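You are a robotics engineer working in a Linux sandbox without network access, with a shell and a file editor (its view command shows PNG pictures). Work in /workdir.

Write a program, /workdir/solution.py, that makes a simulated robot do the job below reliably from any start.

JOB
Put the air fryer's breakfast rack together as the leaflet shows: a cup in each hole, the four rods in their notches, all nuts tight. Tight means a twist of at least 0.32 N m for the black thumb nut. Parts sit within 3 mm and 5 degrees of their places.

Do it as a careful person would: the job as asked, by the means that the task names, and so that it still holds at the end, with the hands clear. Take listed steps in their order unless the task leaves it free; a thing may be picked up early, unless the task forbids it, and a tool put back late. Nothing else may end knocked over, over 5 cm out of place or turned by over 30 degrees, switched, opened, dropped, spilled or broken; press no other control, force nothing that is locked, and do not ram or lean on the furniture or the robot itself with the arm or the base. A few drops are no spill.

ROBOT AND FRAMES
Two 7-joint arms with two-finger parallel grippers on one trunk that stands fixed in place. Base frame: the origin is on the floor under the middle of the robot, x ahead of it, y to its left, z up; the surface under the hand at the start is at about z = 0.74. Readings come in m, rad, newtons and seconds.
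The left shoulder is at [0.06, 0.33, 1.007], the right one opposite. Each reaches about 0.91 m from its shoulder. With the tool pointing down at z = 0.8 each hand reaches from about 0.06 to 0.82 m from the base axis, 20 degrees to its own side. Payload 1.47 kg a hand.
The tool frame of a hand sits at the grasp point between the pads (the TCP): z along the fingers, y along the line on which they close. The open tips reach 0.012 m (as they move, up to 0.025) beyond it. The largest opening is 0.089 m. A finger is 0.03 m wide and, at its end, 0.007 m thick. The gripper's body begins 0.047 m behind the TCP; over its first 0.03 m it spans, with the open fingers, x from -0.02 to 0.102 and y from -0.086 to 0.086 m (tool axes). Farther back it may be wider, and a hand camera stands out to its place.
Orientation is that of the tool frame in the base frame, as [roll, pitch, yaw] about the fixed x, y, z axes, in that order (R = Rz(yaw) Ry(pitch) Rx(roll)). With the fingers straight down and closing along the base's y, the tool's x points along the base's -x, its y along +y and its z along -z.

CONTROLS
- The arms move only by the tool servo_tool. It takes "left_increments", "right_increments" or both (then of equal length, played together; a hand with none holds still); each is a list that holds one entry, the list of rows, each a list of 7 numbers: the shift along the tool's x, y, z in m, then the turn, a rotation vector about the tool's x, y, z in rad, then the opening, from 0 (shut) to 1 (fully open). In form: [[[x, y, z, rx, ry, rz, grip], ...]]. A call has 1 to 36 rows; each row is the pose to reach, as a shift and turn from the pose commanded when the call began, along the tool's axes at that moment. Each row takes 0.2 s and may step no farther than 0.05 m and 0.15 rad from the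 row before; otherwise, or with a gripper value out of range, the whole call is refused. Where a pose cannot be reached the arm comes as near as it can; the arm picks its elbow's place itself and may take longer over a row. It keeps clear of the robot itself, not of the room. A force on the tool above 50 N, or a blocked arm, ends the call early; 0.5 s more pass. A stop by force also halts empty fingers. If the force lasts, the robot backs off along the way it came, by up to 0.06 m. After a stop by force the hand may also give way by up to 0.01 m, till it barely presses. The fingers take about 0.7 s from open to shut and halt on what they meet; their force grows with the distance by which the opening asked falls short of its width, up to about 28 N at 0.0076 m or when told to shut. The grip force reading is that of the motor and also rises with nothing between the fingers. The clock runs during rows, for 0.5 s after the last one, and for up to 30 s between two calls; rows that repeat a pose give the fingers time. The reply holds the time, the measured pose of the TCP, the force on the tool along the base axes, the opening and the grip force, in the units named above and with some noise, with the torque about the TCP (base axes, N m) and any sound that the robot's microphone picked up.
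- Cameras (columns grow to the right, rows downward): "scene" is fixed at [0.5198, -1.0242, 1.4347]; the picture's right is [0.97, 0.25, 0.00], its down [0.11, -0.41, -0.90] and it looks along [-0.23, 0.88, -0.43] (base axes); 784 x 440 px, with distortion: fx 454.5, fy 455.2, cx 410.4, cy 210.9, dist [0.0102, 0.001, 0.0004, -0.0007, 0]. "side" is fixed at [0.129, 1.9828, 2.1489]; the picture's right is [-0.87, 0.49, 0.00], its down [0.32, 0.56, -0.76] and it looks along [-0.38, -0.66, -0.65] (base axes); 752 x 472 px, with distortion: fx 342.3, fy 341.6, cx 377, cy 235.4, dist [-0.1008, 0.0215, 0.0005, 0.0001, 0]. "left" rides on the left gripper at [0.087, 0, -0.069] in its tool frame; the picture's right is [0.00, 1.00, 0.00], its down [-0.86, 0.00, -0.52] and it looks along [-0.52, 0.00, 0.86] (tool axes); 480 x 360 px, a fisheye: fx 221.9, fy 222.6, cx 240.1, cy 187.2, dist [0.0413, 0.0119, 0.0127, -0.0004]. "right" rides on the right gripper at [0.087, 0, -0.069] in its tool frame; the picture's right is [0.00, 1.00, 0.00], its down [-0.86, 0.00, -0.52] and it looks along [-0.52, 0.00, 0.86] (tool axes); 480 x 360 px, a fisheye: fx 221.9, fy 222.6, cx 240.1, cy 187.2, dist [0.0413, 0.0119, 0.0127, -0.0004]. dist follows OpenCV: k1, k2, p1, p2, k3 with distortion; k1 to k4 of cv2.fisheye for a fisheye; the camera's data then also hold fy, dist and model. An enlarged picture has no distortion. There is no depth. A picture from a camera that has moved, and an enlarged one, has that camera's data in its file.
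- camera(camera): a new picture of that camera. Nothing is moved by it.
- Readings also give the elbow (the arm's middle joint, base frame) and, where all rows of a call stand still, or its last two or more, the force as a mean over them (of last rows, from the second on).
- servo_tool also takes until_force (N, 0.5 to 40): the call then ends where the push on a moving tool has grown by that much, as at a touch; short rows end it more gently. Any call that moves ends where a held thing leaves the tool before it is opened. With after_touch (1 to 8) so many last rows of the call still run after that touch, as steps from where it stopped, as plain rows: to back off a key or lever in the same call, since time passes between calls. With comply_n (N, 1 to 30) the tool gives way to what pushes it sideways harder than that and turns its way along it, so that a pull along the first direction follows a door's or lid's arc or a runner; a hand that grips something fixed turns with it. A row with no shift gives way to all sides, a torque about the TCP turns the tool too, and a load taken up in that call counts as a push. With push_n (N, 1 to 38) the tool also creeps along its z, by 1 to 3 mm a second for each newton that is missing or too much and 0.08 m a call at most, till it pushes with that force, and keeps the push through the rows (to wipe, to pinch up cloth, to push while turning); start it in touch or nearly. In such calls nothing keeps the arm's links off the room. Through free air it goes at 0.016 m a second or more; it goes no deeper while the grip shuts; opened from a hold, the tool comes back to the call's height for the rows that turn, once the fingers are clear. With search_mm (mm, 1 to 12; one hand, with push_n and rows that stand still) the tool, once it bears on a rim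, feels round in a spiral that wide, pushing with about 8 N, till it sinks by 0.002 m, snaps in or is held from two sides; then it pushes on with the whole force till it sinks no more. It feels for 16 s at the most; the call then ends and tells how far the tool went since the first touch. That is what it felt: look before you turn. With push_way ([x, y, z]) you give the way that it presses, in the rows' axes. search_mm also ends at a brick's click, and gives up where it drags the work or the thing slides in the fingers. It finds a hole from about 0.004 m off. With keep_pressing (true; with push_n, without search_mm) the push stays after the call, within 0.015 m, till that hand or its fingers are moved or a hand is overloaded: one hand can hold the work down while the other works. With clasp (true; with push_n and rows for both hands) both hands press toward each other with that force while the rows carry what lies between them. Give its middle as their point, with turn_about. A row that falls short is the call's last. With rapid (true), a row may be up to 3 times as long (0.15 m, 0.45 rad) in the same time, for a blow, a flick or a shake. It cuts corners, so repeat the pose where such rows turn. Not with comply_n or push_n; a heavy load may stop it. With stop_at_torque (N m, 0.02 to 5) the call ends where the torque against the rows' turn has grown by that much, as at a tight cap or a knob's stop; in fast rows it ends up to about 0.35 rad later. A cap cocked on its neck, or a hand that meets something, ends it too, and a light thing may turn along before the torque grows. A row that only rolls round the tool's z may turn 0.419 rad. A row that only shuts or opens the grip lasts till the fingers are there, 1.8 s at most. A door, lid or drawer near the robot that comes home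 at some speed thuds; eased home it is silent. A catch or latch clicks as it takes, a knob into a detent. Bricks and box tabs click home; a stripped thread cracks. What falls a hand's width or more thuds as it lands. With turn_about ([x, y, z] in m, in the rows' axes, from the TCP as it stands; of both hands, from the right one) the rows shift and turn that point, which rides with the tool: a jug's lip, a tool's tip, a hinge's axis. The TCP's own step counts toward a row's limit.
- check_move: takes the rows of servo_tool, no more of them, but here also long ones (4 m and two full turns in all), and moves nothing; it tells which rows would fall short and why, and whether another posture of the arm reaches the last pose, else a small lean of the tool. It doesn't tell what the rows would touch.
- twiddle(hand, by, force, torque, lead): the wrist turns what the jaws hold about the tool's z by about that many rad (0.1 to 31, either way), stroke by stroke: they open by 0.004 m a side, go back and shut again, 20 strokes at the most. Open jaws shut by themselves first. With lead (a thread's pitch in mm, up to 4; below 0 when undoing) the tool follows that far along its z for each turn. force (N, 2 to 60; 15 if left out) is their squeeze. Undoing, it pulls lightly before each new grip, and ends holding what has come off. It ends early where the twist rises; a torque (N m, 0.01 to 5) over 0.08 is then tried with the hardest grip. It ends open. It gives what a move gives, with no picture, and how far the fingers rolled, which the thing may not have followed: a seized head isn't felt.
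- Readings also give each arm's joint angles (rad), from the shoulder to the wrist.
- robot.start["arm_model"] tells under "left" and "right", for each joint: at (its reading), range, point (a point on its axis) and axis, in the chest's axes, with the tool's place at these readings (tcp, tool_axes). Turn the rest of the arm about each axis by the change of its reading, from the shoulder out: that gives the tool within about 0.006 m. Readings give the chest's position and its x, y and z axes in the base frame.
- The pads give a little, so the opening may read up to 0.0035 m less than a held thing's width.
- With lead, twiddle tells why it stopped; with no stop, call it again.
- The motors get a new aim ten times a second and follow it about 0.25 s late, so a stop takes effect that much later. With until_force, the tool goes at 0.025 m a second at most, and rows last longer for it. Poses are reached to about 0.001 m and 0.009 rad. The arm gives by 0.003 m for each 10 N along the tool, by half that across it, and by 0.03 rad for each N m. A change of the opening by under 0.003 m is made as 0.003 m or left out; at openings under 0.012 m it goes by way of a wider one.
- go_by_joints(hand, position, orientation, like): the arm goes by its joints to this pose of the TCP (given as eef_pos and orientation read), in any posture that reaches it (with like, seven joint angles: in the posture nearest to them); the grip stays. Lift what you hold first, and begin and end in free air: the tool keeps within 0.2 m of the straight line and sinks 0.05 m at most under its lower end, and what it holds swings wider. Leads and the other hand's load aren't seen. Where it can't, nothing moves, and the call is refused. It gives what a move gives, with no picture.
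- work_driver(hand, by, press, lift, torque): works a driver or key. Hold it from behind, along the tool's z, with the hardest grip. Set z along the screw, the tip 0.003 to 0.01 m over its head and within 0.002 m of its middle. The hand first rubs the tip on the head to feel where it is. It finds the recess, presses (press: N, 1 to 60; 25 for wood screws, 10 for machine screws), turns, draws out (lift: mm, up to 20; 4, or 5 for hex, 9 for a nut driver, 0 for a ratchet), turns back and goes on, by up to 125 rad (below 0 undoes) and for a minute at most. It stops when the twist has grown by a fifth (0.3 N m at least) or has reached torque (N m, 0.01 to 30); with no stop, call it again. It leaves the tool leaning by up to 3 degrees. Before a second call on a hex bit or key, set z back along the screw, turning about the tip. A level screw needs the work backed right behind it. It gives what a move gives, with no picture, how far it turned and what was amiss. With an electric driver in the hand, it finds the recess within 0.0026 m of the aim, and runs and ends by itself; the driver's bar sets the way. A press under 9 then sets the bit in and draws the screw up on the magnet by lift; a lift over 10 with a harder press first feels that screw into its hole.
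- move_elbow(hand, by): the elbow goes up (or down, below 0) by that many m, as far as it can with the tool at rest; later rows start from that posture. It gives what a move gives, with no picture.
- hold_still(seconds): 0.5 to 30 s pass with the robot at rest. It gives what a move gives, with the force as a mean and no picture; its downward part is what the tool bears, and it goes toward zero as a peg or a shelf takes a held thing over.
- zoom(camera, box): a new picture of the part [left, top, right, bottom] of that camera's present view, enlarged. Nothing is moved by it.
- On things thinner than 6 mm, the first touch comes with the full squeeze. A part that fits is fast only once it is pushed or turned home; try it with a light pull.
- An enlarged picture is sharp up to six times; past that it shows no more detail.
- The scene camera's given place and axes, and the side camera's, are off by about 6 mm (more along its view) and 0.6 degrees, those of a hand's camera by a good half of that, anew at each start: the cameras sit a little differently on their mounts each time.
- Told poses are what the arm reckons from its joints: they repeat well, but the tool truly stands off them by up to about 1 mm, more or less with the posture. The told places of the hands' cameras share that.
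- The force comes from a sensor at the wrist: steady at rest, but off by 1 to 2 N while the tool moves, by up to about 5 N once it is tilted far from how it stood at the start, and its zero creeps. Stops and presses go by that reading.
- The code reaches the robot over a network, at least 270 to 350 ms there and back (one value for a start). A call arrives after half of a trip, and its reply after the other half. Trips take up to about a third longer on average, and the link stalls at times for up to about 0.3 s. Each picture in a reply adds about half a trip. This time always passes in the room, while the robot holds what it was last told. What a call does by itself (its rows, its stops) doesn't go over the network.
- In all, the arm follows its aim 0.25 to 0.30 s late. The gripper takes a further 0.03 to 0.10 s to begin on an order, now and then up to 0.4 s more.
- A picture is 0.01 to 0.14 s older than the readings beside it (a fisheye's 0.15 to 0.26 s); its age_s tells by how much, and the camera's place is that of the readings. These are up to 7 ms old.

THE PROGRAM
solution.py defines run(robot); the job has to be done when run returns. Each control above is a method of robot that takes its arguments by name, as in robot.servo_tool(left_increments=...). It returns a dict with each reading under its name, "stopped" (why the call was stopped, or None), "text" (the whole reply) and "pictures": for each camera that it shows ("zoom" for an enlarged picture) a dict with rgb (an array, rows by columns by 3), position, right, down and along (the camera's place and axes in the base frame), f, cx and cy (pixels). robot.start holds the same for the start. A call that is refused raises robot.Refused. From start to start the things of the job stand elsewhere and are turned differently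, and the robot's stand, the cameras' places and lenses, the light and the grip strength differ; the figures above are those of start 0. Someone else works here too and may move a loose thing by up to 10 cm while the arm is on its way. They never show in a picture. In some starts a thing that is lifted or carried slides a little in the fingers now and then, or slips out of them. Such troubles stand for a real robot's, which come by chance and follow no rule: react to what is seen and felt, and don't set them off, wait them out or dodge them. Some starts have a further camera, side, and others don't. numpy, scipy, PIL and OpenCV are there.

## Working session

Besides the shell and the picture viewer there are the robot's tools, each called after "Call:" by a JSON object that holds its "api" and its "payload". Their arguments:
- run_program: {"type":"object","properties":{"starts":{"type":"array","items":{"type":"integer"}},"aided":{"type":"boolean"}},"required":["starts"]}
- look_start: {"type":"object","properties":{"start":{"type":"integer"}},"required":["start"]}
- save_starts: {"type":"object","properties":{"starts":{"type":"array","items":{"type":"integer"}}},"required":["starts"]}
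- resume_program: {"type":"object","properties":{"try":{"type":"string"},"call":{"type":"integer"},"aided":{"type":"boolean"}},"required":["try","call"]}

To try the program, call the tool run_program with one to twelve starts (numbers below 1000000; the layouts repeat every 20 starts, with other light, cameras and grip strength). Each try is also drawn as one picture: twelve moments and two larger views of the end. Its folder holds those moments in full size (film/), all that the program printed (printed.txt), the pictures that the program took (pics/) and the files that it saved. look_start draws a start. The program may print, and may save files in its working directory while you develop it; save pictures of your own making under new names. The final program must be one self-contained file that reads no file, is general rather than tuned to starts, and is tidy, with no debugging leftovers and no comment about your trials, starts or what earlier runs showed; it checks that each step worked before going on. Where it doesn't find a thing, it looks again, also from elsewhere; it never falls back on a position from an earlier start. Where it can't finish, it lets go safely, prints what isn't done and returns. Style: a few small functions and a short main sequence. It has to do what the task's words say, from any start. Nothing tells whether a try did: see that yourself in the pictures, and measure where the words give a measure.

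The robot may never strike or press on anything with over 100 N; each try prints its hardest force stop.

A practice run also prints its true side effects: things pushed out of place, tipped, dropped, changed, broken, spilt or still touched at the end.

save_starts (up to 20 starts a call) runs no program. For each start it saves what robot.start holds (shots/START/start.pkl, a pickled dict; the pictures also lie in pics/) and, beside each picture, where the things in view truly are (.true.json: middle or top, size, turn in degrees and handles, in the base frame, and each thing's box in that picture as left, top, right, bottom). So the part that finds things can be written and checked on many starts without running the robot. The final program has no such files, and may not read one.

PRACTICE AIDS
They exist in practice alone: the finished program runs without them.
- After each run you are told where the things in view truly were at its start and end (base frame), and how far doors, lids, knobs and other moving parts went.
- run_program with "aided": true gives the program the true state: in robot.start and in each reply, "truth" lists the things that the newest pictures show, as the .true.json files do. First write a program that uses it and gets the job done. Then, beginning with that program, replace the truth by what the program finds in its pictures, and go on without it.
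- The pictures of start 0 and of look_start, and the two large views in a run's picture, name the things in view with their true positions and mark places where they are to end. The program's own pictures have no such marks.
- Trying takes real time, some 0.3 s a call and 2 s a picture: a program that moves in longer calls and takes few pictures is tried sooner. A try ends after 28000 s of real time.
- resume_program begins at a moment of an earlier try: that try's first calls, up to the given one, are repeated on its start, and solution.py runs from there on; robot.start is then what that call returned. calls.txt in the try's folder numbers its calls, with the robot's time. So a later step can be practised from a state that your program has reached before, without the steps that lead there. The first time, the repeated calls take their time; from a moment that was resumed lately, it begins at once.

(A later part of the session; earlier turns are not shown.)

```bash
cd /workdir && cat src/1_geometry.py src/2_shapes.py src/3_vision.py
```

```text
"""Assembles the air fryer's breakfast rack in the leaflet's order.

Every part is a list of model edges. The hand cameras find a part by matching these edges,
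measure how it sits in the fingers, and measure its place on the rack just before it goes in.

Poses are 4 x 4 matrices. A "hand" pose is the tool frame turned over, so that its z points up
and its x toward the camera when the fingers point down. A part's frame has z up, x along its
length and its origin in the middle of its top (a rod's: on its axis).
"""
from contextlib import suppress
from dataclasses import dataclass
from typing import Callable

import cv2
import numpy as np
from scipy.optimize import least_squares
from scipy.spatial.transform import Rotation

TABLE = 0.74
POST_X, POST_Y = 0.092, 0.060
PLATE_TOP, CUP_TOP, ROD_AXIS, FRAME_TOP, KEEPER_TOP, POST_TOP = 0.020, 0.034, 0.0742, 0.083, 0.091, 0.100
NUT_TOP, NUT_LOOSE = 0.1073, 0.111
POSTS = [(POST_X, POST_Y), (-POST_X, -POST_Y), (POST_X, -POST_Y), (-POST_X, POST_Y)]
CUP_HOLES = [(x, y) for x in (0.0, 0.054, -0.054) for y in (0.032, -0.032)]
NOTCHES = (-0.0405, -0.0135, 0.0135, 0.0405)
TRAY = (0.164, 0.129)  # half the length and width of either tray of parts
MAX_GAP = 0.0888


class Trouble(Exception):
    """A step went wrong."""


class RackLost(Trouble):
    """The rack isn't where it was."""


# ---------------------------------------------------------------- poses

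def pose(x=0.0, y=0.0, z=0.0, yaw=0.0, pitch=0.0, roll=0.0):
    matrix = np.eye(4)
    matrix[:3, :3] = Rotation.from_euler("xyz", [roll, pitch, yaw]).as_matrix()
    matrix[:3, 3] = x, y, z
    return matrix


def twist(vector):
    """The pose made of a shift and a rotation vector."""
    matrix = pose(*vector[:3])
    matrix[:3, :3] = Rotation.from_rotvec(vector[3:]).as_matrix()
    return matrix


def untwist(matrix):
    return np.r_[matrix[:3, 3], Rotation.from_matrix(matrix[:3, :3]).as_rotvec()]


def apply(matrix, points):
    return np.asarray(points) @ matrix[:3, :3].T + matrix[:3, 3]


def heading(matrix):
    return np.arctan2(matrix[1, 0], matrix[0, 0])


def wrap(angle, period=2 * np.pi):
    return (angle + period / 2) % period - period / 2


def apart(a, b):
    """The level distance of two poses."""
    return np.linalg.norm(a[:2, 3] - b[:2, 3])


inv = np.linalg.inv
FLIP = pose(roll=np.pi)

# ---------------------------------------------------------------- shapes
# An edge sample is [point, tangent, shade]. Shade is 1 where the tangent's left side (the inside
# of a loop) is the darker one, and 0 where that isn't known. "eye" is the camera in the part's frame.

def arc(centre, radius, count, shade=0, middle=0.0, half=np.pi):
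    angle = middle + half * ((2 * np.arange(count) + 1) / count - 1)
    cos, sin, zero = np.cos(angle), np.sin(angle), np.zeros(count)
    return np.c_[centre + radius * np.c_[cos, sin, zero], -sin, cos, zero, zero + shade]


def line(start, end, count, shade=0):
    span = np.subtract(end, start)
    points = start + (np.arange(count)[:, None] + 0.5) / count * span
    return np.c_[points, np.tile([*span / np.linalg.norm(span), shade], (count, 1))]


def outline(half_x, half_y, z, count, shade=0, corner=0.0):
    x, y = half_x - corner, half_y - corner
    short = max(6, int(count * half_y / half_x))
    edges = [line((s * x, s * half_y, z), (-s * x, s * half_y, z), count, shade) for s in (1, -1)]
    edges += [line((s * half_x, -s * y, z), (s * half_x, s * y, z), short, shade) for s in (1, -1)]
    if corner:
        edges += [arc((sx * x, sy * y, z), corner, 3, shade, np.arctan2(sy, sx), np.pi / 4)
                  for sx in (1, -1) for sy in (1, -1)]
    return np.vstack(edges)


def barrel(eye, start, end, radius, count):
    """The two contour lines of a cylinder."""
    axis = np.subtract(end, start) / np.linalg.norm(np.subtract(end, start))
    toward = eye - start - axis * ((eye - start) @ axis)
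    distance = np.linalg.norm(toward) + 1e-9
    cos = min(radius / distance, 0.99)
    side = np.sqrt(1 - cos ** 2) * np.cross(axis, toward)
    shifts = [radius / distance * (cos * toward + s * side) for s in (1, -1)]
    return np.vstack([line(start + shift, end + shift, count) for shift in shifts])


def cone(eye, top, bottom, height, count, shade=0):
    """The contour of an upright cone with these radii, and the near side of its rim."""
    toward = np.arctan2(eye[1], eye[0])
    half = np.arccos(min((top + (top - bottom) * eye[2] / height) / (np.hypot(*eye[:2]) + 1e-9), 1.0))
    edges = [arc((0, 0, 0), top, count, shade, toward + np.pi, np.pi - half)]
    if half > 0.4:
        edges += [arc((0, 0, -height), bottom, count * 2 // 3, shade, toward, half),
                  arc((0, 0, 0), top, count // 2, 0, toward, half)]
        for angle in (toward + half, toward - half):
            way = np.array([np.cos(angle), np.sin(angle), 0])
            edges.append(line(top * way, bottom * way - (0, 0, height), count // 4))
    return np.vstack(edges)


def post_edges(eye, x=0.0, y=0.0):
    return np.vstack([arc((x, y, POST_TOP), 0.002, 16),
                      barrel(eye, (x, y, 0.091), (x, y, 0.099), 0.003, 7),
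                      barrel(eye, (x, y, 0.084), (x, y, 0.090), 0.003, 3),
                      barrel(eye, (x, y, 0.030), (x, y, 0.080), 0.003, 10)])


def tray_edges(eye):
    return outline(*TRAY, 0, 40, 0, 0.012)


def rim_edges(eye):
    return outline(0.1067, 0.0736, 0.0123, 30, 1, 0.011)


def base_edges(eye):
    collars = [arc((x, y, 0.0182), 0.0064, 20) for x, y in POSTS]
    return np.vstack([rim_edges(eye), *collars, *(post_edges(eye, x, y) for x, y in POSTS)])


def plate_edges(eye):
    return np.vstack([outline(0.102, 0.070, 0, 30), *(arc((x, y, 0), 0.0039, 14) for x, y in POSTS),
                      *(arc((x, y, 0), 0.0208, 32) for x, y in CUP_HOLES)])


def plated_edges(eye):
    return plate_edges(eye) + (0, 0, PLATE_TOP, 0, 0, 0, 0)


def cup_edges(eye):
    return np.vstack([cone(eye, 0.022, 0.0171, 0.030, 36), arc((0, 0, 0.0011), 0.0205, 30)])


def frame_edges(eye):
    edges = []
    for s in (1, -1):
        x = s * POST_Y
        edges += [arc((x, 0, 0), 0.0065, 24), arc((x, 0, 0), 0.0036, 20, 1),
                  barrel(eye, (x, 0, -0.003), (x, 0, -0.061), 0.0065, 8)]
        if np.hypot(eye[0] - x, eye[1]) > 0.012:
            edges.append(arc((x, 0, -0.062), 0.0065, 8, 0, np.arctan2(eye[1], eye[0] - x), 1.1))
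        for start, end in ((0.0, 0.0083), (0.0187, 0.0353), (0.0457, 0.053)):
            edges += [line((s * start, y, 0), (s * end, y, 0), int(400 * (end - start))) for y in (0.0015, -0.0015)]
    edges += [line((x + s, -0.0012, 0), (x + s, 0.0012, 0), 2) for x in NOTCHES for s in (0.0051, -0.0051)]
    return np.vstack(edges)


def rod_edges(eye):
    edges = [barrel(eye, (-0.087, 0, 0), (0.087, 0, 0), 0.006, 30)]
    toward = np.arctan2(eye[1], eye[2])
    for s in (1, -1):
        edges.append(barrel(eye, (s * 0.091, 0, 0), (s * 0.097, 0, 0), 0.0025, 6))
        for x, radius, count in ((0.0885, 0.0057, 14), (0.0986, 0.0022, 8)):
            edges.append(arc((0, 0, s * x), radius, count, 0, toward, 1.2)[:, [2, 1, 0, 5, 4, 3, 6]])
    return np.vstack(edges)


def keeper_edges(eye):
    return np.vstack([outline(0.070, 0.008, 0, 30), *(arc((x, 0, 0), 0.004, 24) for x in (POST_Y, -POST_Y))])


def nut_outline(eye):
    return cone(eye, 0.0126, 0.0126, 0.010, 32, 1)


def nut_edges(eye):
    flutes = [(radius * np.cos(k * np.pi / 18), radius * np.sin(k * np.pi / 18), -0.0011)
              for k, radius in enumerate([0.01297, 0.01225] * 19)]
    return np.vstack([arc((0, 0, 0), 0.00327, 36), *(line(a, b, 2) for a, b in zip(flutes[:36], flutes[1:]))])


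def squashed(shape, share):
    return lambda eye: shape(eye) * (1, share, 1, 1, share, 1, 1)


def block(x, y, z):
    """A box from its three spans, as its two far corners; it hides what lies behind it."""
    return np.sort(np.array([x, y, z], float), axis=1).T


def tip_reach(gap):
    """How far the fingertips reach beyond the grasp point."""
    return np.interp(gap, [0, 0.013, 0.027, 0.044, 0.062, MAX_GAP], [0.0243, 0.025, 0.025, 0.0235, 0.0206, 0.012])


def gripper_blocks(gap):
    tip, face = -tip_reach(gap), gap / 2
    blocks = [block((-0.03, 0.024), (-0.06, 0.06), (0.044, 0.06))]
    for s in (1, -1):
        blocks += [block((-0.016, 0.016), (s * (face - 0.0005), s * (face + 0.008)), (tip - 0.001, tip + 0.04)),
                   block((-0.009, 0.009), (s * face, s * (face + 0.014)), (tip + 0.006, tip + 0.045)),
                   block((-0.015, 0.015), (s * face, s * (face + 0.04)), (tip + 0.04, 0.06))]
    return blocks

# ---------------------------------------------------------------- vision

def camera_pose(picture):
    matrix = pose(*picture["position"])
    axes = np.c_[picture["right"], picture["down"], picture["along"]]
    matrix[:3, :3] = Rotation.from_matrix(axes).as_matrix()
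    return matrix


def pixels(lens, points):
    """Where points, given in the camera's frame, show in its picture."""
    flat, depth = points[..., :2], np.maximum(points[..., 2:], 1e-4)
    if lens.get("model") == "fisheye":
        radius = np.linalg.norm(flat, axis=-1, keepdims=True) + 1e-12
        angle = np.arctan2(radius, depth)
        flat = flat / radius * angle * np.polyval([*lens["dist"][::-1], 1], angle ** 2)
    else:
        flat = flat / depth
    return flat * (lens["f"], lens.get("fy", lens["f"])) + (lens["cx"], lens["cy"])


def gradients(image):
    """The colour gradients along x and y, and the strength from which one counts as an edge."""
    smooth = cv2.GaussianBlur(16 * np.sqrt(image.astype(np.float32) + 4), (0, 0), 0.9)
    gx, gy = (cv2.Sobel(smooth, -1, dx, 1 - dx, scale=1 / 8) for dx in (1, 0))
    grain = np.sqrt((gx ** 2 + gy ** 2).sum(axis=2))[image.max(axis=2) > 0]
    return gx, gy, float(np.clip(1.5 * np.median(grain), 0.8, 3.0)) if grain.size else 3.0


def edge_maps(gx, gy, floor, spread):
    """Edge strength from 0 to 1: 16 maps by the way that it gets lighter, then 8 for either way."""
    xx, xy, yy = (gx * gx).sum(axis=2), (gx * gy).sum(axis=2), (gy * gy).sum(axis=2)
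    light_x, light_y = gx.sum(axis=2), gy.sum(axis=2)
    kernel = cv2.getStructuringElement(cv2.MORPH_ELLIPSE, (2 * spread + 1,) * 2)
    maps = np.empty((24, *xx.shape), np.float32)
    for k in range(8):
        cos, sin = np.float32(np.cos(k * np.pi / 8)), np.float32(np.sin(k * np.pi / 8))
        across = np.maximum(cos * cos * xx + 2 * cos * sin * xy + sin * sin * yy, 0)
        edge = np.maximum(np.sqrt(across) - np.sqrt(np.maximum(xx + yy - across, 0)) - floor / 2, 0)
        edge /= edge + 2 * floor
        rising = cos * light_x + sin * light_y > 0
        for index, strength in ((k, edge * rising), (k + 8, edge * ~rising), (k + 16, edge)):
            maps[index] = cv2.GaussianBlur(cv2.dilate(strength, kernel), (0, 0), 0.6 * spread)
    return maps


def map_index(normal, shade):
    way = np.round(np.arctan2(normal[:, 1], normal[:, 0]) * 8 / np.pi).astype(int)
    return np.where(shade > 0, way % 16, 16 + way % 8)


class View:
    """A picture with its camera's pose, and the boxes that hide things in it."""

    def __init__(self, picture, camera, screens=()):
        self.picture, self.camera, self.screens = picture, camera, list(screens)
        self.gx, self.gy, self.floor = gradients(picture["rgb"])
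        self.size = np.array(self.gx.shape[1::-1])

    def project(self, place, points):
        return pixels(self.picture, apply(inv(self.camera) @ place, points))

    def hidden(self, points):
        """Which points of the base frame lie behind a box."""
        hidden = np.zeros(len(points), bool)
        for place, blocks in self.screens:
            eye = apply(inv(place), self.camera[:3, 3])
            rays = apply(inv(place), points) - eye + 1e-12
            crossing = (np.array(blocks) - eye)[:, :, None] / rays
            enter, leave = crossing.min(axis=1).max(axis=2), crossing.max(axis=1).min(axis=2)
            hidden |= ((enter < leave) & (leave > 0) & (enter < 0.995)).any(axis=0)
        return hidden

    def edges(self, shape, place):
        """A shape's visible edge samples: their points, pixels, normals in the picture and shades."""
        edges = shape(apply(inv(place), self.camera[:3, 3]))
        at = self.project(place, edges[:, :3])
        tangent = self.project(place, edges[:, :3] + 1e-5 * edges[:, 3:6]) - at
        normal = tangent[:, ::-1] * (-1, 1) / (np.linalg.norm(tangent, axis=1, keepdims=True) + 1e-12)
        shown = ((at > 3) & (at < self.size - 4)).all(axis=1) & ~self.hidden(apply(place, edges[:, :3]))
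        return edges[shown, :3], at[shown], normal[shown], edges[shown, 6]

    def scale(self, place, points):
        """Pixels to the metre at these points."""
        return self.picture["f"] / np.median(apply(inv(self.camera) @ place, points)[:, 2])

    def match(self, at, normal, shade, window):
        """How far along each normal the picture has its edge, and how sure that edge is."""
        steps = np.arange(-round(2 * window) - 2, round(2 * window) + 3) / 2
        slope = 0
        for aside in (-1.5, 0, 1.5):
            grid = (at + aside * normal[:, ::-1] * (1, -1))[:, None] + steps[:, None] * normal[:, None]
            gx, gy = (cv2.remap(g, grid.astype(np.float32), None, cv2.INTER_LINEAR) for g in (self.gx, self.gy))
            slope = slope + (gx * normal[:, None, :1] + gy * normal[:, None, 1:]) / 3
        strength = np.linalg.norm(slope, axis=2) * ((slope.sum(axis=2) > 0) | (shade[:, None] == 0))
        middle = strength[:, 2:-2]
        peak = (middle > strength[:, 1:-3]) & (middle >= strength[:, 3:-1]) & (middle > self.floor)
        sureness = peak * middle / (middle + 3 * self.floor)
        best = np.argmax(sureness * np.exp(-0.8 * (steps[2:-2] / window) ** 2), axis=1)
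        rows = np.arange(len(at))
        before, top, after = (strength[rows, best + k] for k in (0, 2, 4))
        fine = np.clip((after - before) / np.maximum(2 * (2 * top - before - after), 1e-6), -0.5, 0.5)
        return steps[best + 2] + fine, sureness[rows, best]


def refine(views, shape, start, prior, slack, windows):
    """Pulls a shape's edges onto those of the views. Returns its pose and the share that matches."""
    place, share = start, 0.0
    for window in windows:
        rows = []
        for view in views:
            points, at, normal, shade = view.edges(shape, place)
            if len(points):
                scale = view.scale(place, points)
                reach = np.clip(window * scale, 2.5, 25)
                moves = [((view.project(place @ twist(1e-5 * way), points) - at) * normal).sum(axis=1) / 1e-5
                         for way in np.eye(6)]
                rows.append(np.c_[(*moves, *view.match(at, normal, shade, reach),
                                   np.tile([max(0.6, reach / 4), 0.8 + 0.00015 * scale], (len(at), 1)))])
        if sum(map(len, rows)) < 12:
            return start, 0.0
        rows = np.vstack(rows)
        slopes, (offset, sureness, soft, near) = rows[:, :6] * slack, rows[:, 6:].T
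        strayed, step = untwist(inv(prior) @ place) / slack, np.zeros(6)
        for _ in range(5):
            weight = 0.15 * sureness / soft ** 2 / (1 + ((offset - slopes @ step) / soft) ** 2)
            step = np.linalg.solve(slopes.T * weight @ slopes + np.eye(6), slopes.T * weight @ offset - strayed)
        place = place @ twist(step * slack)
        share = np.mean((sureness > 0) & (abs(offset - slopes @ step) < near))
    return place, share


def best_of(fits):
    return max(fits, key=lambda found: found[1], default=(None, 0.0))


def fit(views, shape, guess, slack, tries=4):
    """The best pose of a shape within the slack (3 shifts, 3 turns, in its axes) round a guess."""
    slack = np.maximum(slack, 1e-6)
    trials = np.random.default_rng(0).uniform(-1, 1, (5000, 6)) * slack
    trials[:1500] *= np.linspace(0, 0.6, 1500)[:, None]
    turns = Rotation.from_rotvec(trials[:, 3:]).as_matrix()
    score, grain = np.zeros(len(trials)), max(slack[:3].max() / 8, 0.0004)
    for view in views:
        points, _, normal, shade = (a[::2] for a in view.edges(shape, guess))
        if len(points):
            maps = edge_maps(view.gx, view.gy, view.floor, int(np.clip(grain * view.scale(guess, points), 1, 12)))
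            at = view.project(guess, points @ turns.transpose(0, 2, 1) + trials[:, None, :3])
            at = np.clip(at + 0.5, 0, view.size - 1).astype(int)
            score += maps[map_index(normal, shade), at[..., 1], at[..., 0]].sum(axis=1)
    fits = []
    for _ in range(tries):
        best = trials[np.argmax(score)]
        score[(abs(trials - best)[:, :3].max(axis=1) < 2 * grain)] -= score.max() * 0.1
        windows = np.r_[2.0, 1.5, 1.0, 0.7] * grain
        fits.append(refine(views, shape, guess @ twist(best), guess, slack, [*windows, 0.0005, 0.0004, 0.0003]))
    return best_of(fits)


def track(views, shape, guess, slack):
    """Fits a shape near where it should be and, if that matches poorly, in a wider range too."""
    near = fit(views, shape, guess, slack)
    return near if near[1] > 0.72 else best_of([near, fit(views, shape, guess, 3 * np.array(slack))])


def template(shape, cell):
    """A shape's top edges in three groups: its long sides, its ends, and where its sides must not go on."""
    edges = shape(np.array([0, 0, 10.0]))
    edges = edges[(abs(edges[:, 5]) < 0.1) & (abs(edges[:, 2] - edges[0, 2]) < 0.0065)]
    edges = edges[np.unique(np.round(edges[:, :2] / (2 * cell)), axis=0, return_index=True)[1]]
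    end = edges[:, 0].max()
    long = (abs(edges[:, 3]) > 0.999) & (abs(edges[:, 0]) < 0.7 * end)
    if long.sum() < 8:
        return edges, edges, edges[:0]
    side = abs(edges[long, 1]).max()
    beyond = [line((s * (end + 0.002), y, 0), (s * (end + 0.014), y, 0), 4) for s in (1, -1) for y in (side, -side)]
    return edges[long], edges[~long], np.vstack(beyond)


def scan(view, shape, level, middle, span, yaws, paint=None):
    """Searches a level plane for a shape. Returns (score, pose) of its likeliest places."""
    cell = 0.0012
    groups = template(shape, cell)
    half, border = int(span / cell), int(np.hypot(*np.vstack(groups)[:, :2].T).max() / cell) + 2
    grid = np.arange(-half - border, half + border + 1) * cell
    x, y = np.meshgrid(middle[0] + grid, middle[1] - grid)
    at = view.project(np.eye(4), np.dstack([x, y, np.full_like(x, TABLE + level)])).astype(np.float32)
    image = cv2.remap(view.picture["rgb"], at, None, cv2.INTER_LINEAR)
    maps, size, inner = edge_maps(*gradients(image), 1), 2 * half + 1, np.s_[border:-border, border:-border]
    best, best_yaw = np.zeros((2, size, size), np.float32)
    for yaw in yaws:
        means = np.zeros((3, size, size), np.float32)
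        for mean, edges in zip(means, groups):
            points, tangent = (apply(pose(yaw=yaw), part)[:, :2] * (1, -1) for part in (edges[:, :3], edges[:, 3:6]))
            index = map_index(tangent[:, ::-1] * (-1, 1), edges[:, 6])
            for k, (column, row) in zip(index, np.round(points / cell).astype(int) + border):
                mean += maps[k, row:row + size, column:column + size]
            mean /= max(len(edges), 1)
        score = np.sqrt(means[0] * np.maximum(means[1] - 0.7 * means[2], 0))
        best_yaw[score > best] = yaw
        best = np.maximum(best, score)
    if paint:
        best *= paint(image.astype(np.float32))[inner]
    peaks = (best >= cv2.dilate(best, np.ones((17, 17)))) & (best > 0.1)
    hits = sorted(zip(best[peaks], x[inner][peaks], y[inner][peaks], best_yaw[peaks]), reverse=True)
    return [(score, pose(x, y, TABLE + level, yaw)) for score, x, y, yaw in hits[:12]]
```

```bash
cd /workdir && cat src/4_arm.py src/5_parts.py src/6_find.py
```

```text
# ---------------------------------------------------------------- arms

class Arm:
    """One arm with its gripper and its hand camera."""

    def __init__(self, robot, side):
        self.robot, self.side = robot, side
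        self.sign = 1 if side == "left" else -1
        self.shoulder = np.add(robot.start["arm_model"][side]["point"][0], robot.start["chest position"])
        self.read(robot.start)
        self.aim, self.opening = self.pose.copy(), MAX_GAP
        self.lens = robot.start["pictures"][side]
        self.told_mount = self.mount = inv(self.pose) @ camera_pose(self.lens)
        self.tray = None
        self.source = None  # where the part now being fitted was taken from
        self.grip = None    # that part's pose in the hand, while it is held
        self.lost = None    # where the hand was when a part slipped out
        self.bumps = []     # where the fingers have met something

    def read(self, reply):
        roll, pitch, yaw = reply[self.side + "_orientation"]
        self.pose = pose(*reply[self.side + "_eef_pos"], yaw, pitch, roll) @ FLIP
        self.gap = reply[self.side + "_finger_gap"]
        self.squeeze = reply[self.side + "_gripper_force"]
        self.force = np.array(reply[self.side + "_ft_force"])
        self.torque = np.array(reply[self.side + "_ft_torque"])
        return reply

    def bearing(self, hand):
        return np.arctan2(*(hand[:2, 3] - self.shoulder[:2])[::-1])

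    def turn(self, hand):
        """The wrist's turn from the middle of its range in this hand pose."""
        return wrap(heading(hand) - self.bearing(hand))

    def reachable(self, hand):
        """This hand pose, drawn toward the shoulder if it lies beyond the arm's reach."""
        hand, way = hand.copy(), hand[:2, 3] - self.shoulder[:2]
        reach = 0.064 + np.sqrt(0.648 ** 2 - (hand[2, 3] + 0.247 - self.shoulder[2]) ** 2)
        hand[:2, 3] += way * (np.clip(np.linalg.norm(way), 0.2, reach) / np.linalg.norm(way) - 1)
        return hand

    def swing(self, hand):
        """Goes through free air by the joints, into the posture with the elbow on top."""
        like = [-self.sign * self.bearing(hand), 0, 0, 2, 0, 1.1, self.sign * self.turn(hand)]
        angles = Rotation.from_matrix((hand @ FLIP)[:3, :3]).as_euler("xyz")
        try:
            reply = self.robot.go_by_joints(hand=self.side, position=hand[:3, 3].tolist(), orientation=angles.tolist(),
                                            like=list(map(float, like)))
        except self.robot.Refused as refusal:
            note("REFUSED", refusal)
            return self.go(hand)
        self.aim = hand
        return self.ended(reply)

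    def ended(self, reply):
        """Takes in the reply to a move. Returns whether a touch ended it."""
        stopped = self.read(reply)["stopped"]
        if stopped or apart(self.pose, self.aim) > 0.004:
            self.aim = self.pose.copy()
        if stopped and "left the tool" in stopped:
            self.grip, self.lost = None, self.pose
        if stopped and not any(words in stopped for words in ("as much as was asked", "it sank")):
            raise Trouble(stopped)
        return bool(stopped)

    def go(self, *targets, step=0.04, rest=0, **options):
        """Moves through these hand poses in straight lines. Returns whether a touch ended the move."""
        poses = []
        for start, end in zip((self.aim, *targets), targets):
            move = untwist(inv(start) @ end)
            count = int(max(np.linalg.norm(move[:3]) / step, np.linalg.norm(move[3:]) / min(10 * step, 0.14))) + 1
            poses += [start @ twist(move * k / count) for k in range(1, count + 1)]
        poses += [poses[-1] if poses else self.aim] * rest
        for first in range(0, len(poses), 36):
            batch = poses[first:first + 36]
            rows = [[*map(float, untwist(FLIP @ inv(self.aim) @ hand @ FLIP)), self.opening / MAX_GAP] for hand in batch]
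            self.aim = batch[-1]
            if self.ended(self.robot.servo_tool(**{self.side + "_increments": [rows]}, **options)):
                return True
        return False

    def arrive(self, target, within=0.0005):
        """Comes down to a pose with a last step that is too large for the servo to round off."""
        for _ in range(3):
            self.go(target @ pose(z=0.005, yaw=0.03), target, rest=1, step=0.02)
            error = untwist(inv(target) @ self.pose)
            if np.linalg.norm(error[:2]) + 0.06 * abs(error[5]) < within:
                return
            self.aim = self.aim @ twist(0.5 * error)

    def feel_in(self):
        """Feels round on what has stopped the held part, till that sinks on."""
        self.go(rest=3, push_n=4, search_mm=2)
        self.aim = self.pose.copy()

    def jaws(self, gap):
        self.opening = float(np.clip(gap, 0, MAX_GAP))
        for _ in range(4):
            before = self.gap
            self.go(rest=2)
            note("jaws", gap, self.gap, self.squeeze)
            if abs(self.gap - before) < 0.0003 or abs(self.gap - self.opening) < 0.001:
                return

    def view(self, picture, screens):
        camera = camera_pose(picture) @ inv(self.told_mount) @ self.mount
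        return View(picture, camera, [(self.pose, gripper_blocks(self.gap)), *screens])

    def look(self, screens=()):
        return self.view(self.robot.camera(camera=self.side)["pictures"][self.side], screens)

    def zoom(self, points, margin=0.012, screens=()):
        """An enlarged view of these points of the base frame."""
        seen = apply(inv(self.pose @ self.mount), points)
        depth = np.maximum(seen[:, 2:], 0.3 * np.linalg.norm(seen, axis=1, keepdims=True))
        low, high = ((seen[:, :2] - margin) / depth).min(axis=0), ((seen[:, :2] + margin) / depth).max(axis=0)
        low, high = np.clip([low, high], -1.3, 1.3)
        middle, half = (low + high) / 2, max(0.19, (high - low).max() / 2)
        corners = pixels(self.lens, np.array([[*(middle + half * np.array(way)), 1]
                                              for way in ((-1, -1), (1, -1), (-1, 1), (1, 1))]))
        size = np.array(self.lens["rgb"].shape[1::-1])
        low = np.clip([corners[[0, 2], 0].max(), corners[[0, 1], 1].max()], 0, size - 24)
        high = np.clip([corners[[1, 3], 0].min(), corners[[2, 3], 1].min()], low + 24, size)
        reply = self.robot.zoom(camera=self.side, box=[int(round(side)) for side in (*low, *high)])
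        return self.view(reply["pictures"]["zoom"], screens)
# ---------------------------------------------------------------- parts

def redness(image):
    return cv2.blur(((image[..., 0] > 1.6 * image[..., 1] + 4) * 1.0).astype(np.float32), (21, 21))


def darkness(image):
    grey = cv2.blur(image.max(axis=2), (9, 9))
    return np.clip(2.5 * (1 - grey / (cv2.dilate(grey, np.ones((31, 31))) + 1)), 0, 1) * (1 - redness(image))


@dataclass
class Kind:
    name: str
    side: str        # the hand that handles it
    shape: Callable
    blocks: list     # the boxes with which it hides other things
    level: float     # the height of its origin where it lies ready
    below: float     # from its origin down to its bottom
    width: float     # between the fingers
    room: float      # the jaws' opening round it before it is gripped
    depth: float     # how far the fingertips go below its origin
    entry: float     # the height on the rack at which its bottom meets what takes it
    peek: tuple      # from there to where the camera sees its place past it
    holders: tuple = ()  # where its tray has holders for it
    round: bool = False
    paint: Callable = None
    pinch: float = 0.009  # how far the jaws are told to close past its width
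    spin: float = 0.03


PLATE = Kind("cup plate", "left", plate_edges,
             [block((-0.104, 0.104), (y - half, y + half), (-0.002, -0.0001))
              for y, half in ((-0.061, 0.012), (0, 0.015), (0.061, 0.012))]
             + [block((x - half, x + half), (-0.07, 0.07), (-0.002, -0.0001))
                for x, half in ((-0.0875, 0.0165), (-0.027, 0.01), (0.027, 0.01), (0.0875, 0.0165))]
             + [block((-0.02, 0.02), (-0.005, 0.005), (0, 0.02))],
             0.017, 0.002, 0.012, 0.030, -0.003, POST_TOP, (0.064, 0, 0.07))
CUP = Kind("egg cup", "left", cup_edges, [block((-0.021, 0.021), (-0.021, 0.021), (-0.03, 0))],
           0.034, 0.030, 0.042, 0.058, 0.009, PLATE_TOP, (0, 0, 0.10), (), True, redness, 0.008, 0)
FRAME = Kind("side frame", "right", frame_edges,
             [block((x - 0.007, x + 0.007), (-0.007, 0.007), (-0.062, 0)) for x in (POST_Y, -POST_Y)]
             + [block((-0.06, 0.06), (-0.002, 0.002), (-0.038, 0))],
             0.066, 0.062, 0.003, 0.022, 0.022, POST_TOP, (-0.03, 0.028, 0.02), ((0.098, 0.045), (0.138, 0.045)))
ROD = Kind("sausage rod", "right", rod_edges, [block((-0.099, 0.099), (-0.006, 0.006), (-0.006, 0.006))],
           0.018, 0.006, 0.012, 0.026, 0.004, FRAME_TOP - 0.003, (-0.02, 0, 0.06),
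           ((-0.023, 0), (-0.061, 0), (-0.099, 0), (-0.137, 0)))
KEEPER = Kind("keeper bar", "right", keeper_edges, [block((-0.07, 0.07), (-0.008, 0.008), (-0.008, 0))],
              0.020, 0.008, 0.016, 0.032, 0.0065, POST_TOP, (-0.045, 0.03, 0.04), ((0.018, 0.045), (0.056, 0.045)))
NUT = Kind("thumb nut", "right", nut_edges, [block((-0.013, 0.013), (-0.013, 0.013), (-0.016, 0))],
           0.018, 0.016, 0.026, 0.040, 0.009, POST_TOP, (-0.04, 0, 0.02), (), True, darkness, 0.009, 0.18)
# ---------------------------------------------------------------- finding things

TRAVEL = TABLE + 0.21  # a hand at this height carries any part clear of everything on the table
YAWS = np.radians(np.arange(0, 180, 2))
AROUND = np.array([(0, 0), (0.07, 0.08), (-0.07, -0.08)])  # from where else to look


def raised(hand, height=TRAVEL):
    hand = hand.copy()
    hand[2, 3] = max(hand[2, 3], height)
    return hand


def on_table(place):
    return pose(*place[:2, 3], TABLE, heading(place))


def easiest(arm, places):
    return min(places, key=lambda place: abs(arm.turn(place)))


def travel(arm, target, height=TRAVEL):
    """Goes up, across and down."""
    target = arm.reachable(target)
    if arm.aim[2, 3] < height - 0.002:
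        arm.go(arm.reachable(raised(arm.aim, height)))
    arm.swing(arm.reachable(raised(target, height)))
    arm.go(target, rest=1)


def park(arm):
    travel(arm, pose(0.36, 0.48 * arm.sign, 1.02))


def survey(arm, middle, height=0.98):
    """A wide view of the table round a point."""
    travel(arm, easiest(arm, [pose(*middle, height, yaw) @ pose(0.01) for yaw in (np.pi / 2, -np.pi / 2)]))
    return arm.look()


class Rack:
    """The base, where it was last seen, the parts on it and the arms that build it."""

    def __init__(self, arms):
        self.arms, self.pose, self.parts = arms, None, []

    def other(self, arm):
        return self.arms[arm is self.arms[0]]

    def screens(self):
        return [(self.pose @ place, kind.blocks) for kind, place in self.parts]

    def corners(self):
        return apply(self.pose, [(1.16 * x, 1.23 * y, 0.012) for x, y in POSTS] + [(x, y, POST_TOP) for x, y in POSTS])

    def post(self, x, y):
        return apply(self.pose, [(x, y, POST_TOP), (x, y, 0.085 if len(self.parts) > 7 else 0.02)])


def find_tray(arm, rack):
    """Finds the tray of parts on this arm's side of the rack."""
    for middle in (0.46, rack.pose[1, 3] + 0.28 * arm.sign) + AROUND:
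        view = survey(arm, middle, 1.06)
        hits = scan(view, tray_edges, 0.008, middle, 0.16, np.radians(np.arange(-30, 30, 1.5)))[:3]
        place, share = best_of(fit([view], tray_edges, hit, (0.006, 0.006, 0.004, 0, 0, 0.03), 2) for _, hit in hits)
        note("tray", place[:3, 3] * 1e3, np.degrees(heading(place)), share)
        if share > 0.7:
            arm.tray = on_table(place)
            return
    raise Trouble(f"the {arm.side} tray is not to be seen")


def find_rack(arm, rack):
    """Finds the rack by its rim, or by the plate once that is on."""
    shape, level, enough = (plated_edges, PLATE_TOP, 0.5) if rack.parts else (rim_edges, 0.0123, 0.7)
    last = pose(0.48, 0.08) if rack.pose is None else rack.pose
    for middle in last[:2, 3] + AROUND:
        view, fits = survey(arm, middle, 1.04), []
        for _, hit in scan(view, shape, level, middle, 0.2, YAWS)[:3]:
            hit = pose(*hit[:2, 3], TABLE, heading(last) + wrap(heading(hit) - heading(last), np.pi))
            view.screens[1:] = [(hit @ place, kind.blocks) for kind, place in rack.parts[1:]]
            fits.append(fit([view], shape, hit, (0.006, 0.006, 0.015, 0, 0, 0.04), 2))
        place, share = best_of(fits)
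        note("rack found", [((p[:3, 3] * 1e3).round(), round(np.degrees(heading(p)), 1), round(q, 2)) for p, q in fits])
        if share > enough:
            rack.pose = on_table(place)
            return
    raise Trouble("the rack is not to be seen")


def calibrate(arm, rack):
    """Finds how the hand camera truly sits, from views of the bare base from several sides."""
    views = []
    for turn, aside in ((0, 0.06), (0, -0.06), (1.9, 0), (-1.9, 0)):
        travel(arm, pose(*rack.pose[:2, 3], TRAVEL, arm.bearing(rack.pose) + turn) @ pose(-0.005, aside))
        views.append(arm.zoom(rack.corners(), 0.02))
    marks = np.array([(x, y, z) for x, y in POSTS for z in (0.01, POST_TOP)])

    def gaps(unknown):
        base = apply(rack.pose @ pose(*unknown[6:8], 0, unknown[8]), marks)
        return np.ravel([apply(view.camera @ twist(unknown[:6]) @ inv(view.camera) @ place, marks) - base
                         for view, (place, _) in zip(views, fits)])

    guesses = [fit([view], rim_edges, rack.pose, (0.016, 0.016, 0.016, 0.01, 0.01, 0.04))[0] for view in views]
    for slack in ((0.003, 0.003, 0.004, 0.02, 0.02, 0.01), (0.001, 0.001, 0.001, 0.006, 0.006, 0.004)):
        fits = [fit([view], base_edges, guess, slack) for view, guess in zip(views, guesses)]
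        answer = least_squares(gaps, np.zeros(9), loss="soft_l1", f_scale=0.0003)
        rack.pose = rack.pose @ pose(*answer.x[6:8], 0, answer.x[8])
        arm.mount = arm.mount @ twist(answer.x[:6])
        for view in views:
            view.camera = view.camera @ twist(answer.x[:6])
        guesses = [rack.pose] * len(views)
    note("calibrated", arm.side, untwist(inv(arm.told_mount) @ arm.mount) * 1e3, "rms", np.std(answer.fun) * 1e3, np.array([f[1] for f in fits]), rack.pose[:2, 3] * 1e3, np.degrees(heading(rack.pose)))
    if min(share for _, share in fits) < 0.55 or np.std(answer.fun) > 0.0005:
        arm.mount = arm.told_mount
        raise Trouble("the views of the base don't agree")


def get_bearings(arm, rack):
    """Lets an arm find the base, the true place of its camera and its tray."""
    park(rack.other(arm))
    find_rack(arm, rack)
    calibrate(arm, rack)
    find_tray(arm, rack)


def search(arm, rack, kind, middle):
    """The likely places of loose parts of a kind round a point, the best first."""
    view, shape = survey(arm, middle), nut_outline if kind is NUT else kind.shape
    found = []
    for score, place in scan(view, shape, kind.level, middle, 0.24, [0] if kind.round else YAWS, kind.paint)[:8]:
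        if (abs(apply(inv(rack.pose), place[:3, 3])[:2]) > (0.11, 0.08)).any():
            place, share = fit([view], shape, place, (0.004, 0.003, 0.004, 0, 0, 0 if kind.round else 0.03), 2)
            found.append((score * share, place))
    found.sort(key=lambda hit: -hit[0])
    note(kind.name, "candidates", [(np.round(p[:2, 3], 3).tolist(), round(float(a), 2)) for a, p in found[:5]])
    return [place for score, place in found if score > 0.5 * found[0][0]]


def facing(arm, kind, place, others):
    """The part's pose, turned within its symmetry to suit the wrist and to keep the fingers off other things."""
    if not kind.round:
        return easiest(arm, [place, place @ pose(yaw=np.pi)])
    things = [other[:3, 3] for other in others if apart(other, place) > 0.01]
    spots = np.array([*things, *arm.bumps, *apply(arm.tray, tray_edges(None)[:, :3])])
    radii = np.where(np.arange(len(spots)) < len(things), kind.width / 2, 0)

    def cost(option):
        from_finger = abs(abs(apply(inv(option), spots)[:, :2]) - (0, kind.room / 2 + 0.006))
        room = np.linalg.norm(np.maximum(from_finger - (0.015, 0.007), 0), axis=1) - radii
        return abs(arm.turn(option)) * 0.002 + np.maximum(0.008 - room, 0).sum()

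    return min((pose(*place[:3, 3], arm.bearing(place) + turn) for turn in np.arange(-1.6, 1.7, 0.2)), key=cost)


def candidates(arm, rack, kind):
    """Places at which to look for a loose part: the tray's holders, then what searches show."""
    taken = sum(other is kind for other, _ in rack.parts)
    for x, y in kind.holders[taken:] + kind.holders[:taken]:
        yield facing(arm, kind, arm.tray @ pose(x, y, kind.level, np.pi / 2), [])
    for middle in arm.tray[:2, 3] - (0, 0.1 * (kind is NUT)) + AROUND:
        places = search(arm, rack, kind, middle)
        for place in places:
            yield facing(arm, kind, place, places)


def extent(kind, place):
    corners = np.array(kind.blocks).reshape(-1, 3)
    low, high = corners.min(axis=0), corners.max(axis=0)
    return apply(place, [(x, y, z) for x in (low[0], high[0]) for y in (low[1], high[1]) for z in (low[2], high[2])])


def views_of(arm, kind, place, margin, screens=()):
    """Enlarged views of a part: one of each half where it is long."""
    corners = extent(kind, place)
    if kind.round:
        return [arm.zoom(corners, margin, screens)]
    middles = (corners[:4] + corners[4:]) / 2
    return [arm.zoom(np.vstack([half, middles]), margin, screens) for half in (corners[:4], corners[4:])]


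def inspect(arm, kind, place):
    """Measures a loose part from close by."""
    travel(arm, place @ pose(-0.02, 0, 0.035 + max(0.065, 0.11 - kind.level)), TABLE + 0.15)
    views = views_of(arm, kind, place, 0.008)
    seen, share = fit(views, kind.shape, place, (0.005, 0.004, 0.004, 0, 0, kind.spin))
    place = pose(*seen[:3, 3], heading(place)) if kind.round else seen
    note(kind.name, "seen at", place[:3, 3] * 1e3, np.degrees(heading(place)).round(1), round(share, 2))
    return place if share > 0.7 else None
```

```bash
cd /workdir && cat src/7_steps.py
```

```text
# ---------------------------------------------------------------- picking and placing

def nominal_grip(kind):
    return pose(z=kind.depth - tip_reach(kind.width))


def grasp(arm, kind, place):
    """Brings the open fingers down on both sides of a part and shuts them on it."""
    hand = place @ inv(nominal_grip(kind))
    arm.opening = kind.room
    arm.go(hand @ pose(z=0.06), step=0.03)
    arm.arrive(hand @ pose(z=kind.depth + 0.008 + 0.02 * (kind is PLATE)), 0.001)
    if arm.go(hand, until_force=5, step=0.005):
        arm.bumps += [apply(hand, (0, side * (kind.room / 2 + 0.006), 0)) for side in (1, -1)]
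        note("met", untwist(inv(hand) @ arm.pose) * 1e3, arm.force, arm.torque)
        raise Trouble(f"the fingers met something on the way to the {kind.name}")
    arm.jaws(kind.width - kind.pinch)
    note("gripped", arm.gap, arm.squeeze, arm.force, untwist(inv(place) @ arm.pose @ nominal_grip(kind)) * 1e3)
    if kind is not CUP and not max(kind.width - 0.005, 0.0005) < arm.gap < kind.width + 0.003:
        raise Trouble(f"the fingers missed the {kind.name}")


def pick(arm, rack, kind):
    """Takes a loose part of this kind."""
    for place in candidates(arm, rack, kind):
        place = inspect(arm, kind, place)
        if place is not None:
            grasp(arm, kind, place)
            arm.source, arm.grip, arm.bumps = place, inv(arm.pose) @ place, []
            arm.go(arm.aim @ pose(z=0.015), step=0.005)
            return
    raise Trouble(f"no loose {kind.name} is to be seen")


def let_go(arm, kind):
    arm.grip = None
    arm.jaws(kind.width + 0.005)
    arm.go(arm.aim @ pose(z=0.04), step=0.015)


def put_back(arm, kind):
    """Sets the held part down where it was taken from."""
    hand, arm.source = arm.source @ inv(arm.grip), None
    travel(arm, hand @ pose(z=0.04))
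    arm.arrive(hand @ pose(z=0.025))
    arm.go(arm.aim @ pose(z=-0.028), until_force=5, step=0.004)
    let_go(arm, kind)


def measure_grip(arm, kind):
    """Measures how the held part sits in the hand."""
    views = views_of(arm, kind, arm.pose @ arm.grip, 0.006)
    shape = squashed(kind.shape, (arm.gap + 0.001) / 0.044) if kind is CUP else kind.shape
    slack = (0.005, 0.001, 0.004, 0.015, 0.08, kind.spin if kind.round else 0.015)
    place, share = track(views, shape, arm.pose @ arm.grip, slack)
    note("grip", untwist(inv(nominal_grip(kind)) @ inv(arm.pose) @ place) * 1e3, round(share, 2), arm.gap)
    if share < 0.5:
        put_back(arm, kind)
        raise Trouble(f"the {kind.name} wasn't in the fingers as it should be")
    arm.grip = inv(arm.pose) @ place
    if kind.round:
        arm.grip = arm.grip @ pose(yaw=-heading(arm.grip))


def measure_rack(arm, rack, held, posts):
    """Measures the rack's place past the held part."""
    screens = rack.screens() + held
    views = [arm.zoom(rack.corners(), 0.012, screens)] + [arm.zoom(rack.post(*post), 0.008, screens) for post in posts]
    place, share = track(views, base_edges, rack.pose, (0.003, 0.003, 0.0006, 0, 0, 0.02))
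    note("rack", untwist(inv(rack.pose) @ place) * 1e3, round(share, 2))
    if share < 0.5:
        raise RackLost("the rack isn't where it was")
    rack.pose = on_table(place)


def approach(arm, rack, kind, seat):
    """A seat, turned within the part's symmetry so that the wrist and the fingers have room."""
    if kind is NUT:
        return seat @ pose(yaw=-arm.turn(rack.pose @ seat))
    if kind is CUP and seat[0, 3]:
        turn = arm.turn(rack.pose @ seat)
        return seat @ pose(yaw=np.clip(turn, -2.9, 2.9) - turn)
    return inv(rack.pose) @ easiest(arm, [rack.pose @ seat, rack.pose @ seat @ pose(yaw=np.pi)])


def take_aim(arm, rack, kind, seat):
    """The seat's pose in the base frame, measured past the held part."""
    held = [(arm.pose @ arm.grip, kind.blocks)]
    measure_rack(arm, rack, held, [post for post in POSTS if np.hypot(*(post - seat[:2, 3])) < 0.065 or kind is PLATE])
    if kind is not CUP:
        return rack.pose @ seat
    plate = rack.pose @ rack.parts[0][1]
    view = arm.zoom(extent(PLATE, plate), 0.005, rack.screens()[1:] + held)
    seen, share = fit([view], plate_edges, plate, (0.0015, 0.0015, 0.0005, 0, 0, 0.015))
    note("plate", untwist(inv(plate) @ seen) * 1e3, round(share, 2))
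    return seen @ inv(plate) @ rack.pose @ seat


def insert(arm, rack, kind, seat):
    """Sets the held part on its seat, a pose in the rack's frame."""
    rise = kind.entry + kind.below - seat[2, 3]
    clear = TABLE + POST_TOP + 0.028 + kind.below - arm.grip[2, 3]
    travel(arm, rack.pose @ seat @ pose(z=rise) @ pose(*kind.peek) @ inv(arm.grip), clear)
    measure_grip(arm, kind)
    home = take_aim(arm, rack, kind, seat) @ inv(arm.grip)
    over = pose(z=rise + 0.003) @ home
    arm.go(raised(over, arm.aim[2, 3]), step=0.02)
    arm.arrive(over)
    note("over", untwist(inv(over) @ arm.pose) * 1e3, arm.force)
    press_home(arm, kind, home[2, 3])


def press_home(arm, kind, height):
    """Lowers the hand to this height. A part that catches on the posts is pushed, then felt round."""
    for force in (5, 10, 10) if kind.entry == POST_TOP else (5,):
        arm.go(pose(z=height - 0.003 - arm.aim[2, 3]) @ arm.aim, until_force=force, step=0.004)
        note("down", force, (arm.pose[2, 3] - height) * 1e3, arm.force, arm.torque)
        if force > 5 and arm.pose[2, 3] > height + 0.0025:
            before = arm.pose
            arm.feel_in()
            note("felt", (arm.pose[2, 3] - height) * 1e3, untwist(inv(before) @ arm.pose) * 1e3, arm.force, arm.torque)
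        if arm.pose[2, 3] < height + 0.0025:
            return
    raise Trouble(f"the {kind.name} didn't go home")


def seated(arm, rack, kind, seat):
    """Whether a part of this kind is seen on this seat, from one side or another."""
    place = rack.pose @ seat
    arm.go(raised(arm.aim, place[2, 3] + 0.06))
    arm.opening = MAX_GAP
    for aside in (0, 0.03):
        travel(arm, place @ pose(-0.02, aside, 0.1), place[2, 3] + 0.1)
        views = views_of(arm, kind, place, 0.008, rack.screens())
        seen, share = track(views, kind.shape, place, (0.004, 0.004, 0.001, 0.005, 0.005, kind.spin))
        note(kind.name, "seated", untwist(inv(place) @ seen) * 1e3, round(share, 2))
        if share > 0.65 and apart(seen, place) < 0.012 and abs(seen[2, 3] - place[2, 3]) < 0.004:
            return True
    return False


def add_part(arm, rack, kind, seat):
    """Brings a part onto its seat, going on from where an earlier attempt ended."""
    if arm.source is None:
        pick(arm, rack, kind)
    if arm.grip is not None:
        insert(arm, rack, kind, approach(arm, rack, kind, seat))
        let_go(arm, kind)
    done = seated(arm, rack, kind, approach(arm, rack, kind, seat))
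    arm.source = None
    if not done:
        raise Trouble(f"the {kind.name} isn't on its seat")
    rack.parts.append((kind, seat))


def draw_near(arm, rack):
    """Slides the rack, by the plate's handle, to the near end of the lane between the trays."""
    plate = inspect(arm, PLATE, facing(arm, PLATE, rack.pose @ rack.parts[0][1], []))
    if plate is None:
        raise RackLost("the rack isn't where it was")
    grasp(arm, PLATE, plate)
    left, right = (other.tray for other in rack.arms)
    lane, near = (left[:3, 3] + right[:3, 3]) / 2, apply(right, (-0.06, TRAY[1] + 0.115, 0))
    along = heading(plate) + wrap(heading(right) - heading(plate), np.pi)
    hold = inv(on_table(plate)) @ arm.aim
    way = pose(*lane, heading(plate)), pose(*lane, along), pose(*near, along)
    arm.go(*(place @ hold for place in way), step=0.006, until_force=15)
    note("drawn", untwist(inv(way[-1] @ hold) @ arm.pose) * 1e3, arm.force, arm.torque)
    rack.pose = on_table(arm.pose @ inv(hold))
    let_go(arm, PLATE)


# ---------------------------------------------------------------- nuts

def stand_by(arm, rack):
    travel(arm, pose(rack.pose[0, 3], rack.pose[1, 3] + 0.3 * arm.sign, TRAVEL))


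def take_nut(arm, rack, post, height, turn=None):
    """Grips the nut on a post: with this turn of the wrist, or else with the camera away from the rack."""
    place = rack.pose @ pose(*post, height, np.arctan2(post[1], post[0]) + 0.7)
    if turn is None:
        turn = np.clip(wrap(arm.turn(place) - 0.8), -2.0, 2.0) + 0.8
    place = place @ pose(yaw=turn - arm.turn(place))
    arm.opening = NUT.room
    travel(arm, place @ pose(-0.04, 0, 0.075), place[2, 3] + 0.075)
    seen, share = track(views_of(arm, NUT, place, 0.014), nut_edges, place, (0.008, 0.008, 0.001, 0, 0, NUT.spin))
    note("nut", untwist(inv(place) @ seen) * 1e3, share)
    if share < 0.7:
        raise RackLost("a nut is not to be seen on its post")
    rack.pose = pose(*(seen - place)[:2, 3]) @ rack.pose
    grasp(arm, NUT, pose(*seen[:3, 3], heading(place)))


def run_down(arm, rack, post):
    """Screws a nut down its thread till it bears on the keeper."""
    take_nut(arm, rack, post, NUT_LOOSE, 0)
    start, turned = arm.aim, 0
    for _ in range(4):
        reply = arm.read(arm.robot.twiddle(hand=arm.side, by=14, lead=1, torque=0.15))
        arm.aim, arm.opening = arm.pose.copy(), arm.gap
        turned += reply["fingers rolled"]
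        note("run down", turned, untwist(inv(start) @ arm.pose) * 1e3)
        if "torque asked" in (reply["stopped"] or ""):
            return let_go(arm, NUT)
        arm.go(start @ pose(z=-0.001 * min(turned, 25) / (2 * np.pi)), rest=1)
    raise Trouble("a nut doesn't run down its thread")


def tighten(arm):
    """Turns the gripped nut in small steps, stroke by stroke, till it bears a lasting twist."""
    start, best = arm.aim, 0.0
    for stroke in range(8):
        arm.jaws(NUT.room)
        arm.go(start, rest=2)
        zero, twists = arm.torque[2], []
        arm.jaws(0)
        while len(twists) < 36 and best < 0.4:
            arm.go(arm.aim @ pose(yaw=-0.045), rest=1)
            twists.append(arm.torque[2] - zero)
            best = max(best, sum(twists[-6:]) / 6)
        note("twists", np.array(twists), best, arm.force, arm.gap)
        if best >= (0.4 if stroke < 2 else 0.34):
            arm.go(arm.aim @ pose(yaw=0.012))
            return
    raise Trouble(f"a nut takes no more than {best:.2f} N m")


def tighten_pair(rack, posts):
    """Screws two opposite nuts down and tightens them; each hand then holds the rack for the other."""
    posts = sorted(posts, key=lambda post: -apply(rack.pose, (*post, 0))[1])
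    for arm, post in zip(rack.arms, posts):
        stand_by(rack.other(arm), rack)
        run_down(arm, rack, post)
    stand_by(rack.arms[1], rack)
    for arm, post in zip(rack.arms, posts):
        take_nut(arm, rack, post, NUT_TOP)
    for arm in rack.arms:
        tighten(arm)
    for arm in rack.arms:
        let_go(arm, NUT)


# ---------------------------------------------------------------- the job

LEAFLET = [(PLATE, pose(z=PLATE_TOP))]
LEAFLET += [(CUP, pose(x, y, CUP_TOP, np.pi * (x > 0) if x else np.pi / 2)) for x, y in CUP_HOLES]
LEAFLET += [(FRAME, pose(x, 0, FRAME_TOP, np.pi / 2)) for x in (POST_X, -POST_X)]
LEAFLET += [(ROD, pose(0, y, ROD_AXIS)) for y in NOTCHES]
LEAFLET += [(KEEPER, pose(x, 0, KEEPER_TOP, np.pi / 2)) for x in (POST_X, -POST_X)]
LEAFLET += [(NUT, pose(x, y, NUT_LOOSE)) for x, y in POSTS]


def back_off(arm):
    """Lifts a hand clear. It first lets go of anything but a part that it carries."""
    if arm.grip is None and arm.opening < arm.gap - 0.001:
        arm.jaws(arm.gap + 0.008)
    if arm.aim[2, 3] < TRAVEL - 0.002:
        arm.go(arm.aim @ pose(z=0.02), step=0.005)
        arm.go(arm.reachable(raised(arm.aim)), step=0.02)


def regroup(rack, trouble):
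    """Lifts the hands after a trouble, and lets a free one look for the rack if that is lost."""
    for arm in rack.arms:
        back_off(arm)
    if isinstance(trouble, RackLost):
        arm = min(rack.arms, key=lambda arm: arm.grip is not None)
        park(rack.other(arm))
        find_rack(arm, rack)
        park(arm)


def persist(rack, step, *details, attempts=8):
    """Does a step, and tries it again after a trouble."""
    last = None
    for attempt in range(1, attempts + 1):
        try:
            if last:
                regroup(rack, last)
            return step(*details)
        except (Trouble, rack.arms[0].robot.Refused) as trouble:
            note("TROUBLE", trouble); snap(rack, trouble)
            print(f"Attempt {attempt}: {trouble}")
            last = trouble
    raise Trouble("it has failed too often")


def assemble(rack):
    left, right = rack.arms
    for kind, seat in LEAFLET[len(rack.parts):]:
        checkpoint(len(rack.parts), rack)
        arm = left if kind.side == "left" else right
        if rack.parts and rack.parts[-1][0].side != kind.side:
            persist(rack, park, rack.other(arm))
        persist(rack, add_part, arm, rack, kind, seat)
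        if kind is PLATE:
            persist(rack, draw_near, arm, rack)
    checkpoint(19, rack)
    for posts in (POSTS[:2], POSTS[2:]):
        persist(rack, tighten_pair, rack, posts, attempts=4)


def withdraw(arm, rack):
    """Puts back what a hand still carries and takes it out of the way."""
    back_off(arm)
    if arm.grip is not None:
        put_back(arm, LEAFLET[len(rack.parts)][0])
    park(arm)


def run(robot):
    rack = Rack((Arm(robot, "left"), Arm(robot, "right")))
    try:
        for arm in reversed(rack.arms):
            persist(rack, get_bearings, arm, rack, attempts=3)
        assemble(rack)
    except Trouble:
        missing = [kind.name for kind, _ in LEAFLET[len(rack.parts):]]
        print("Not done:", ", ".join([*missing, "tightening the nuts"]))
    for arm in rack.arms:
        with suppress(Trouble):
            persist(rack, withdraw, arm, rack, attempts=3)
```

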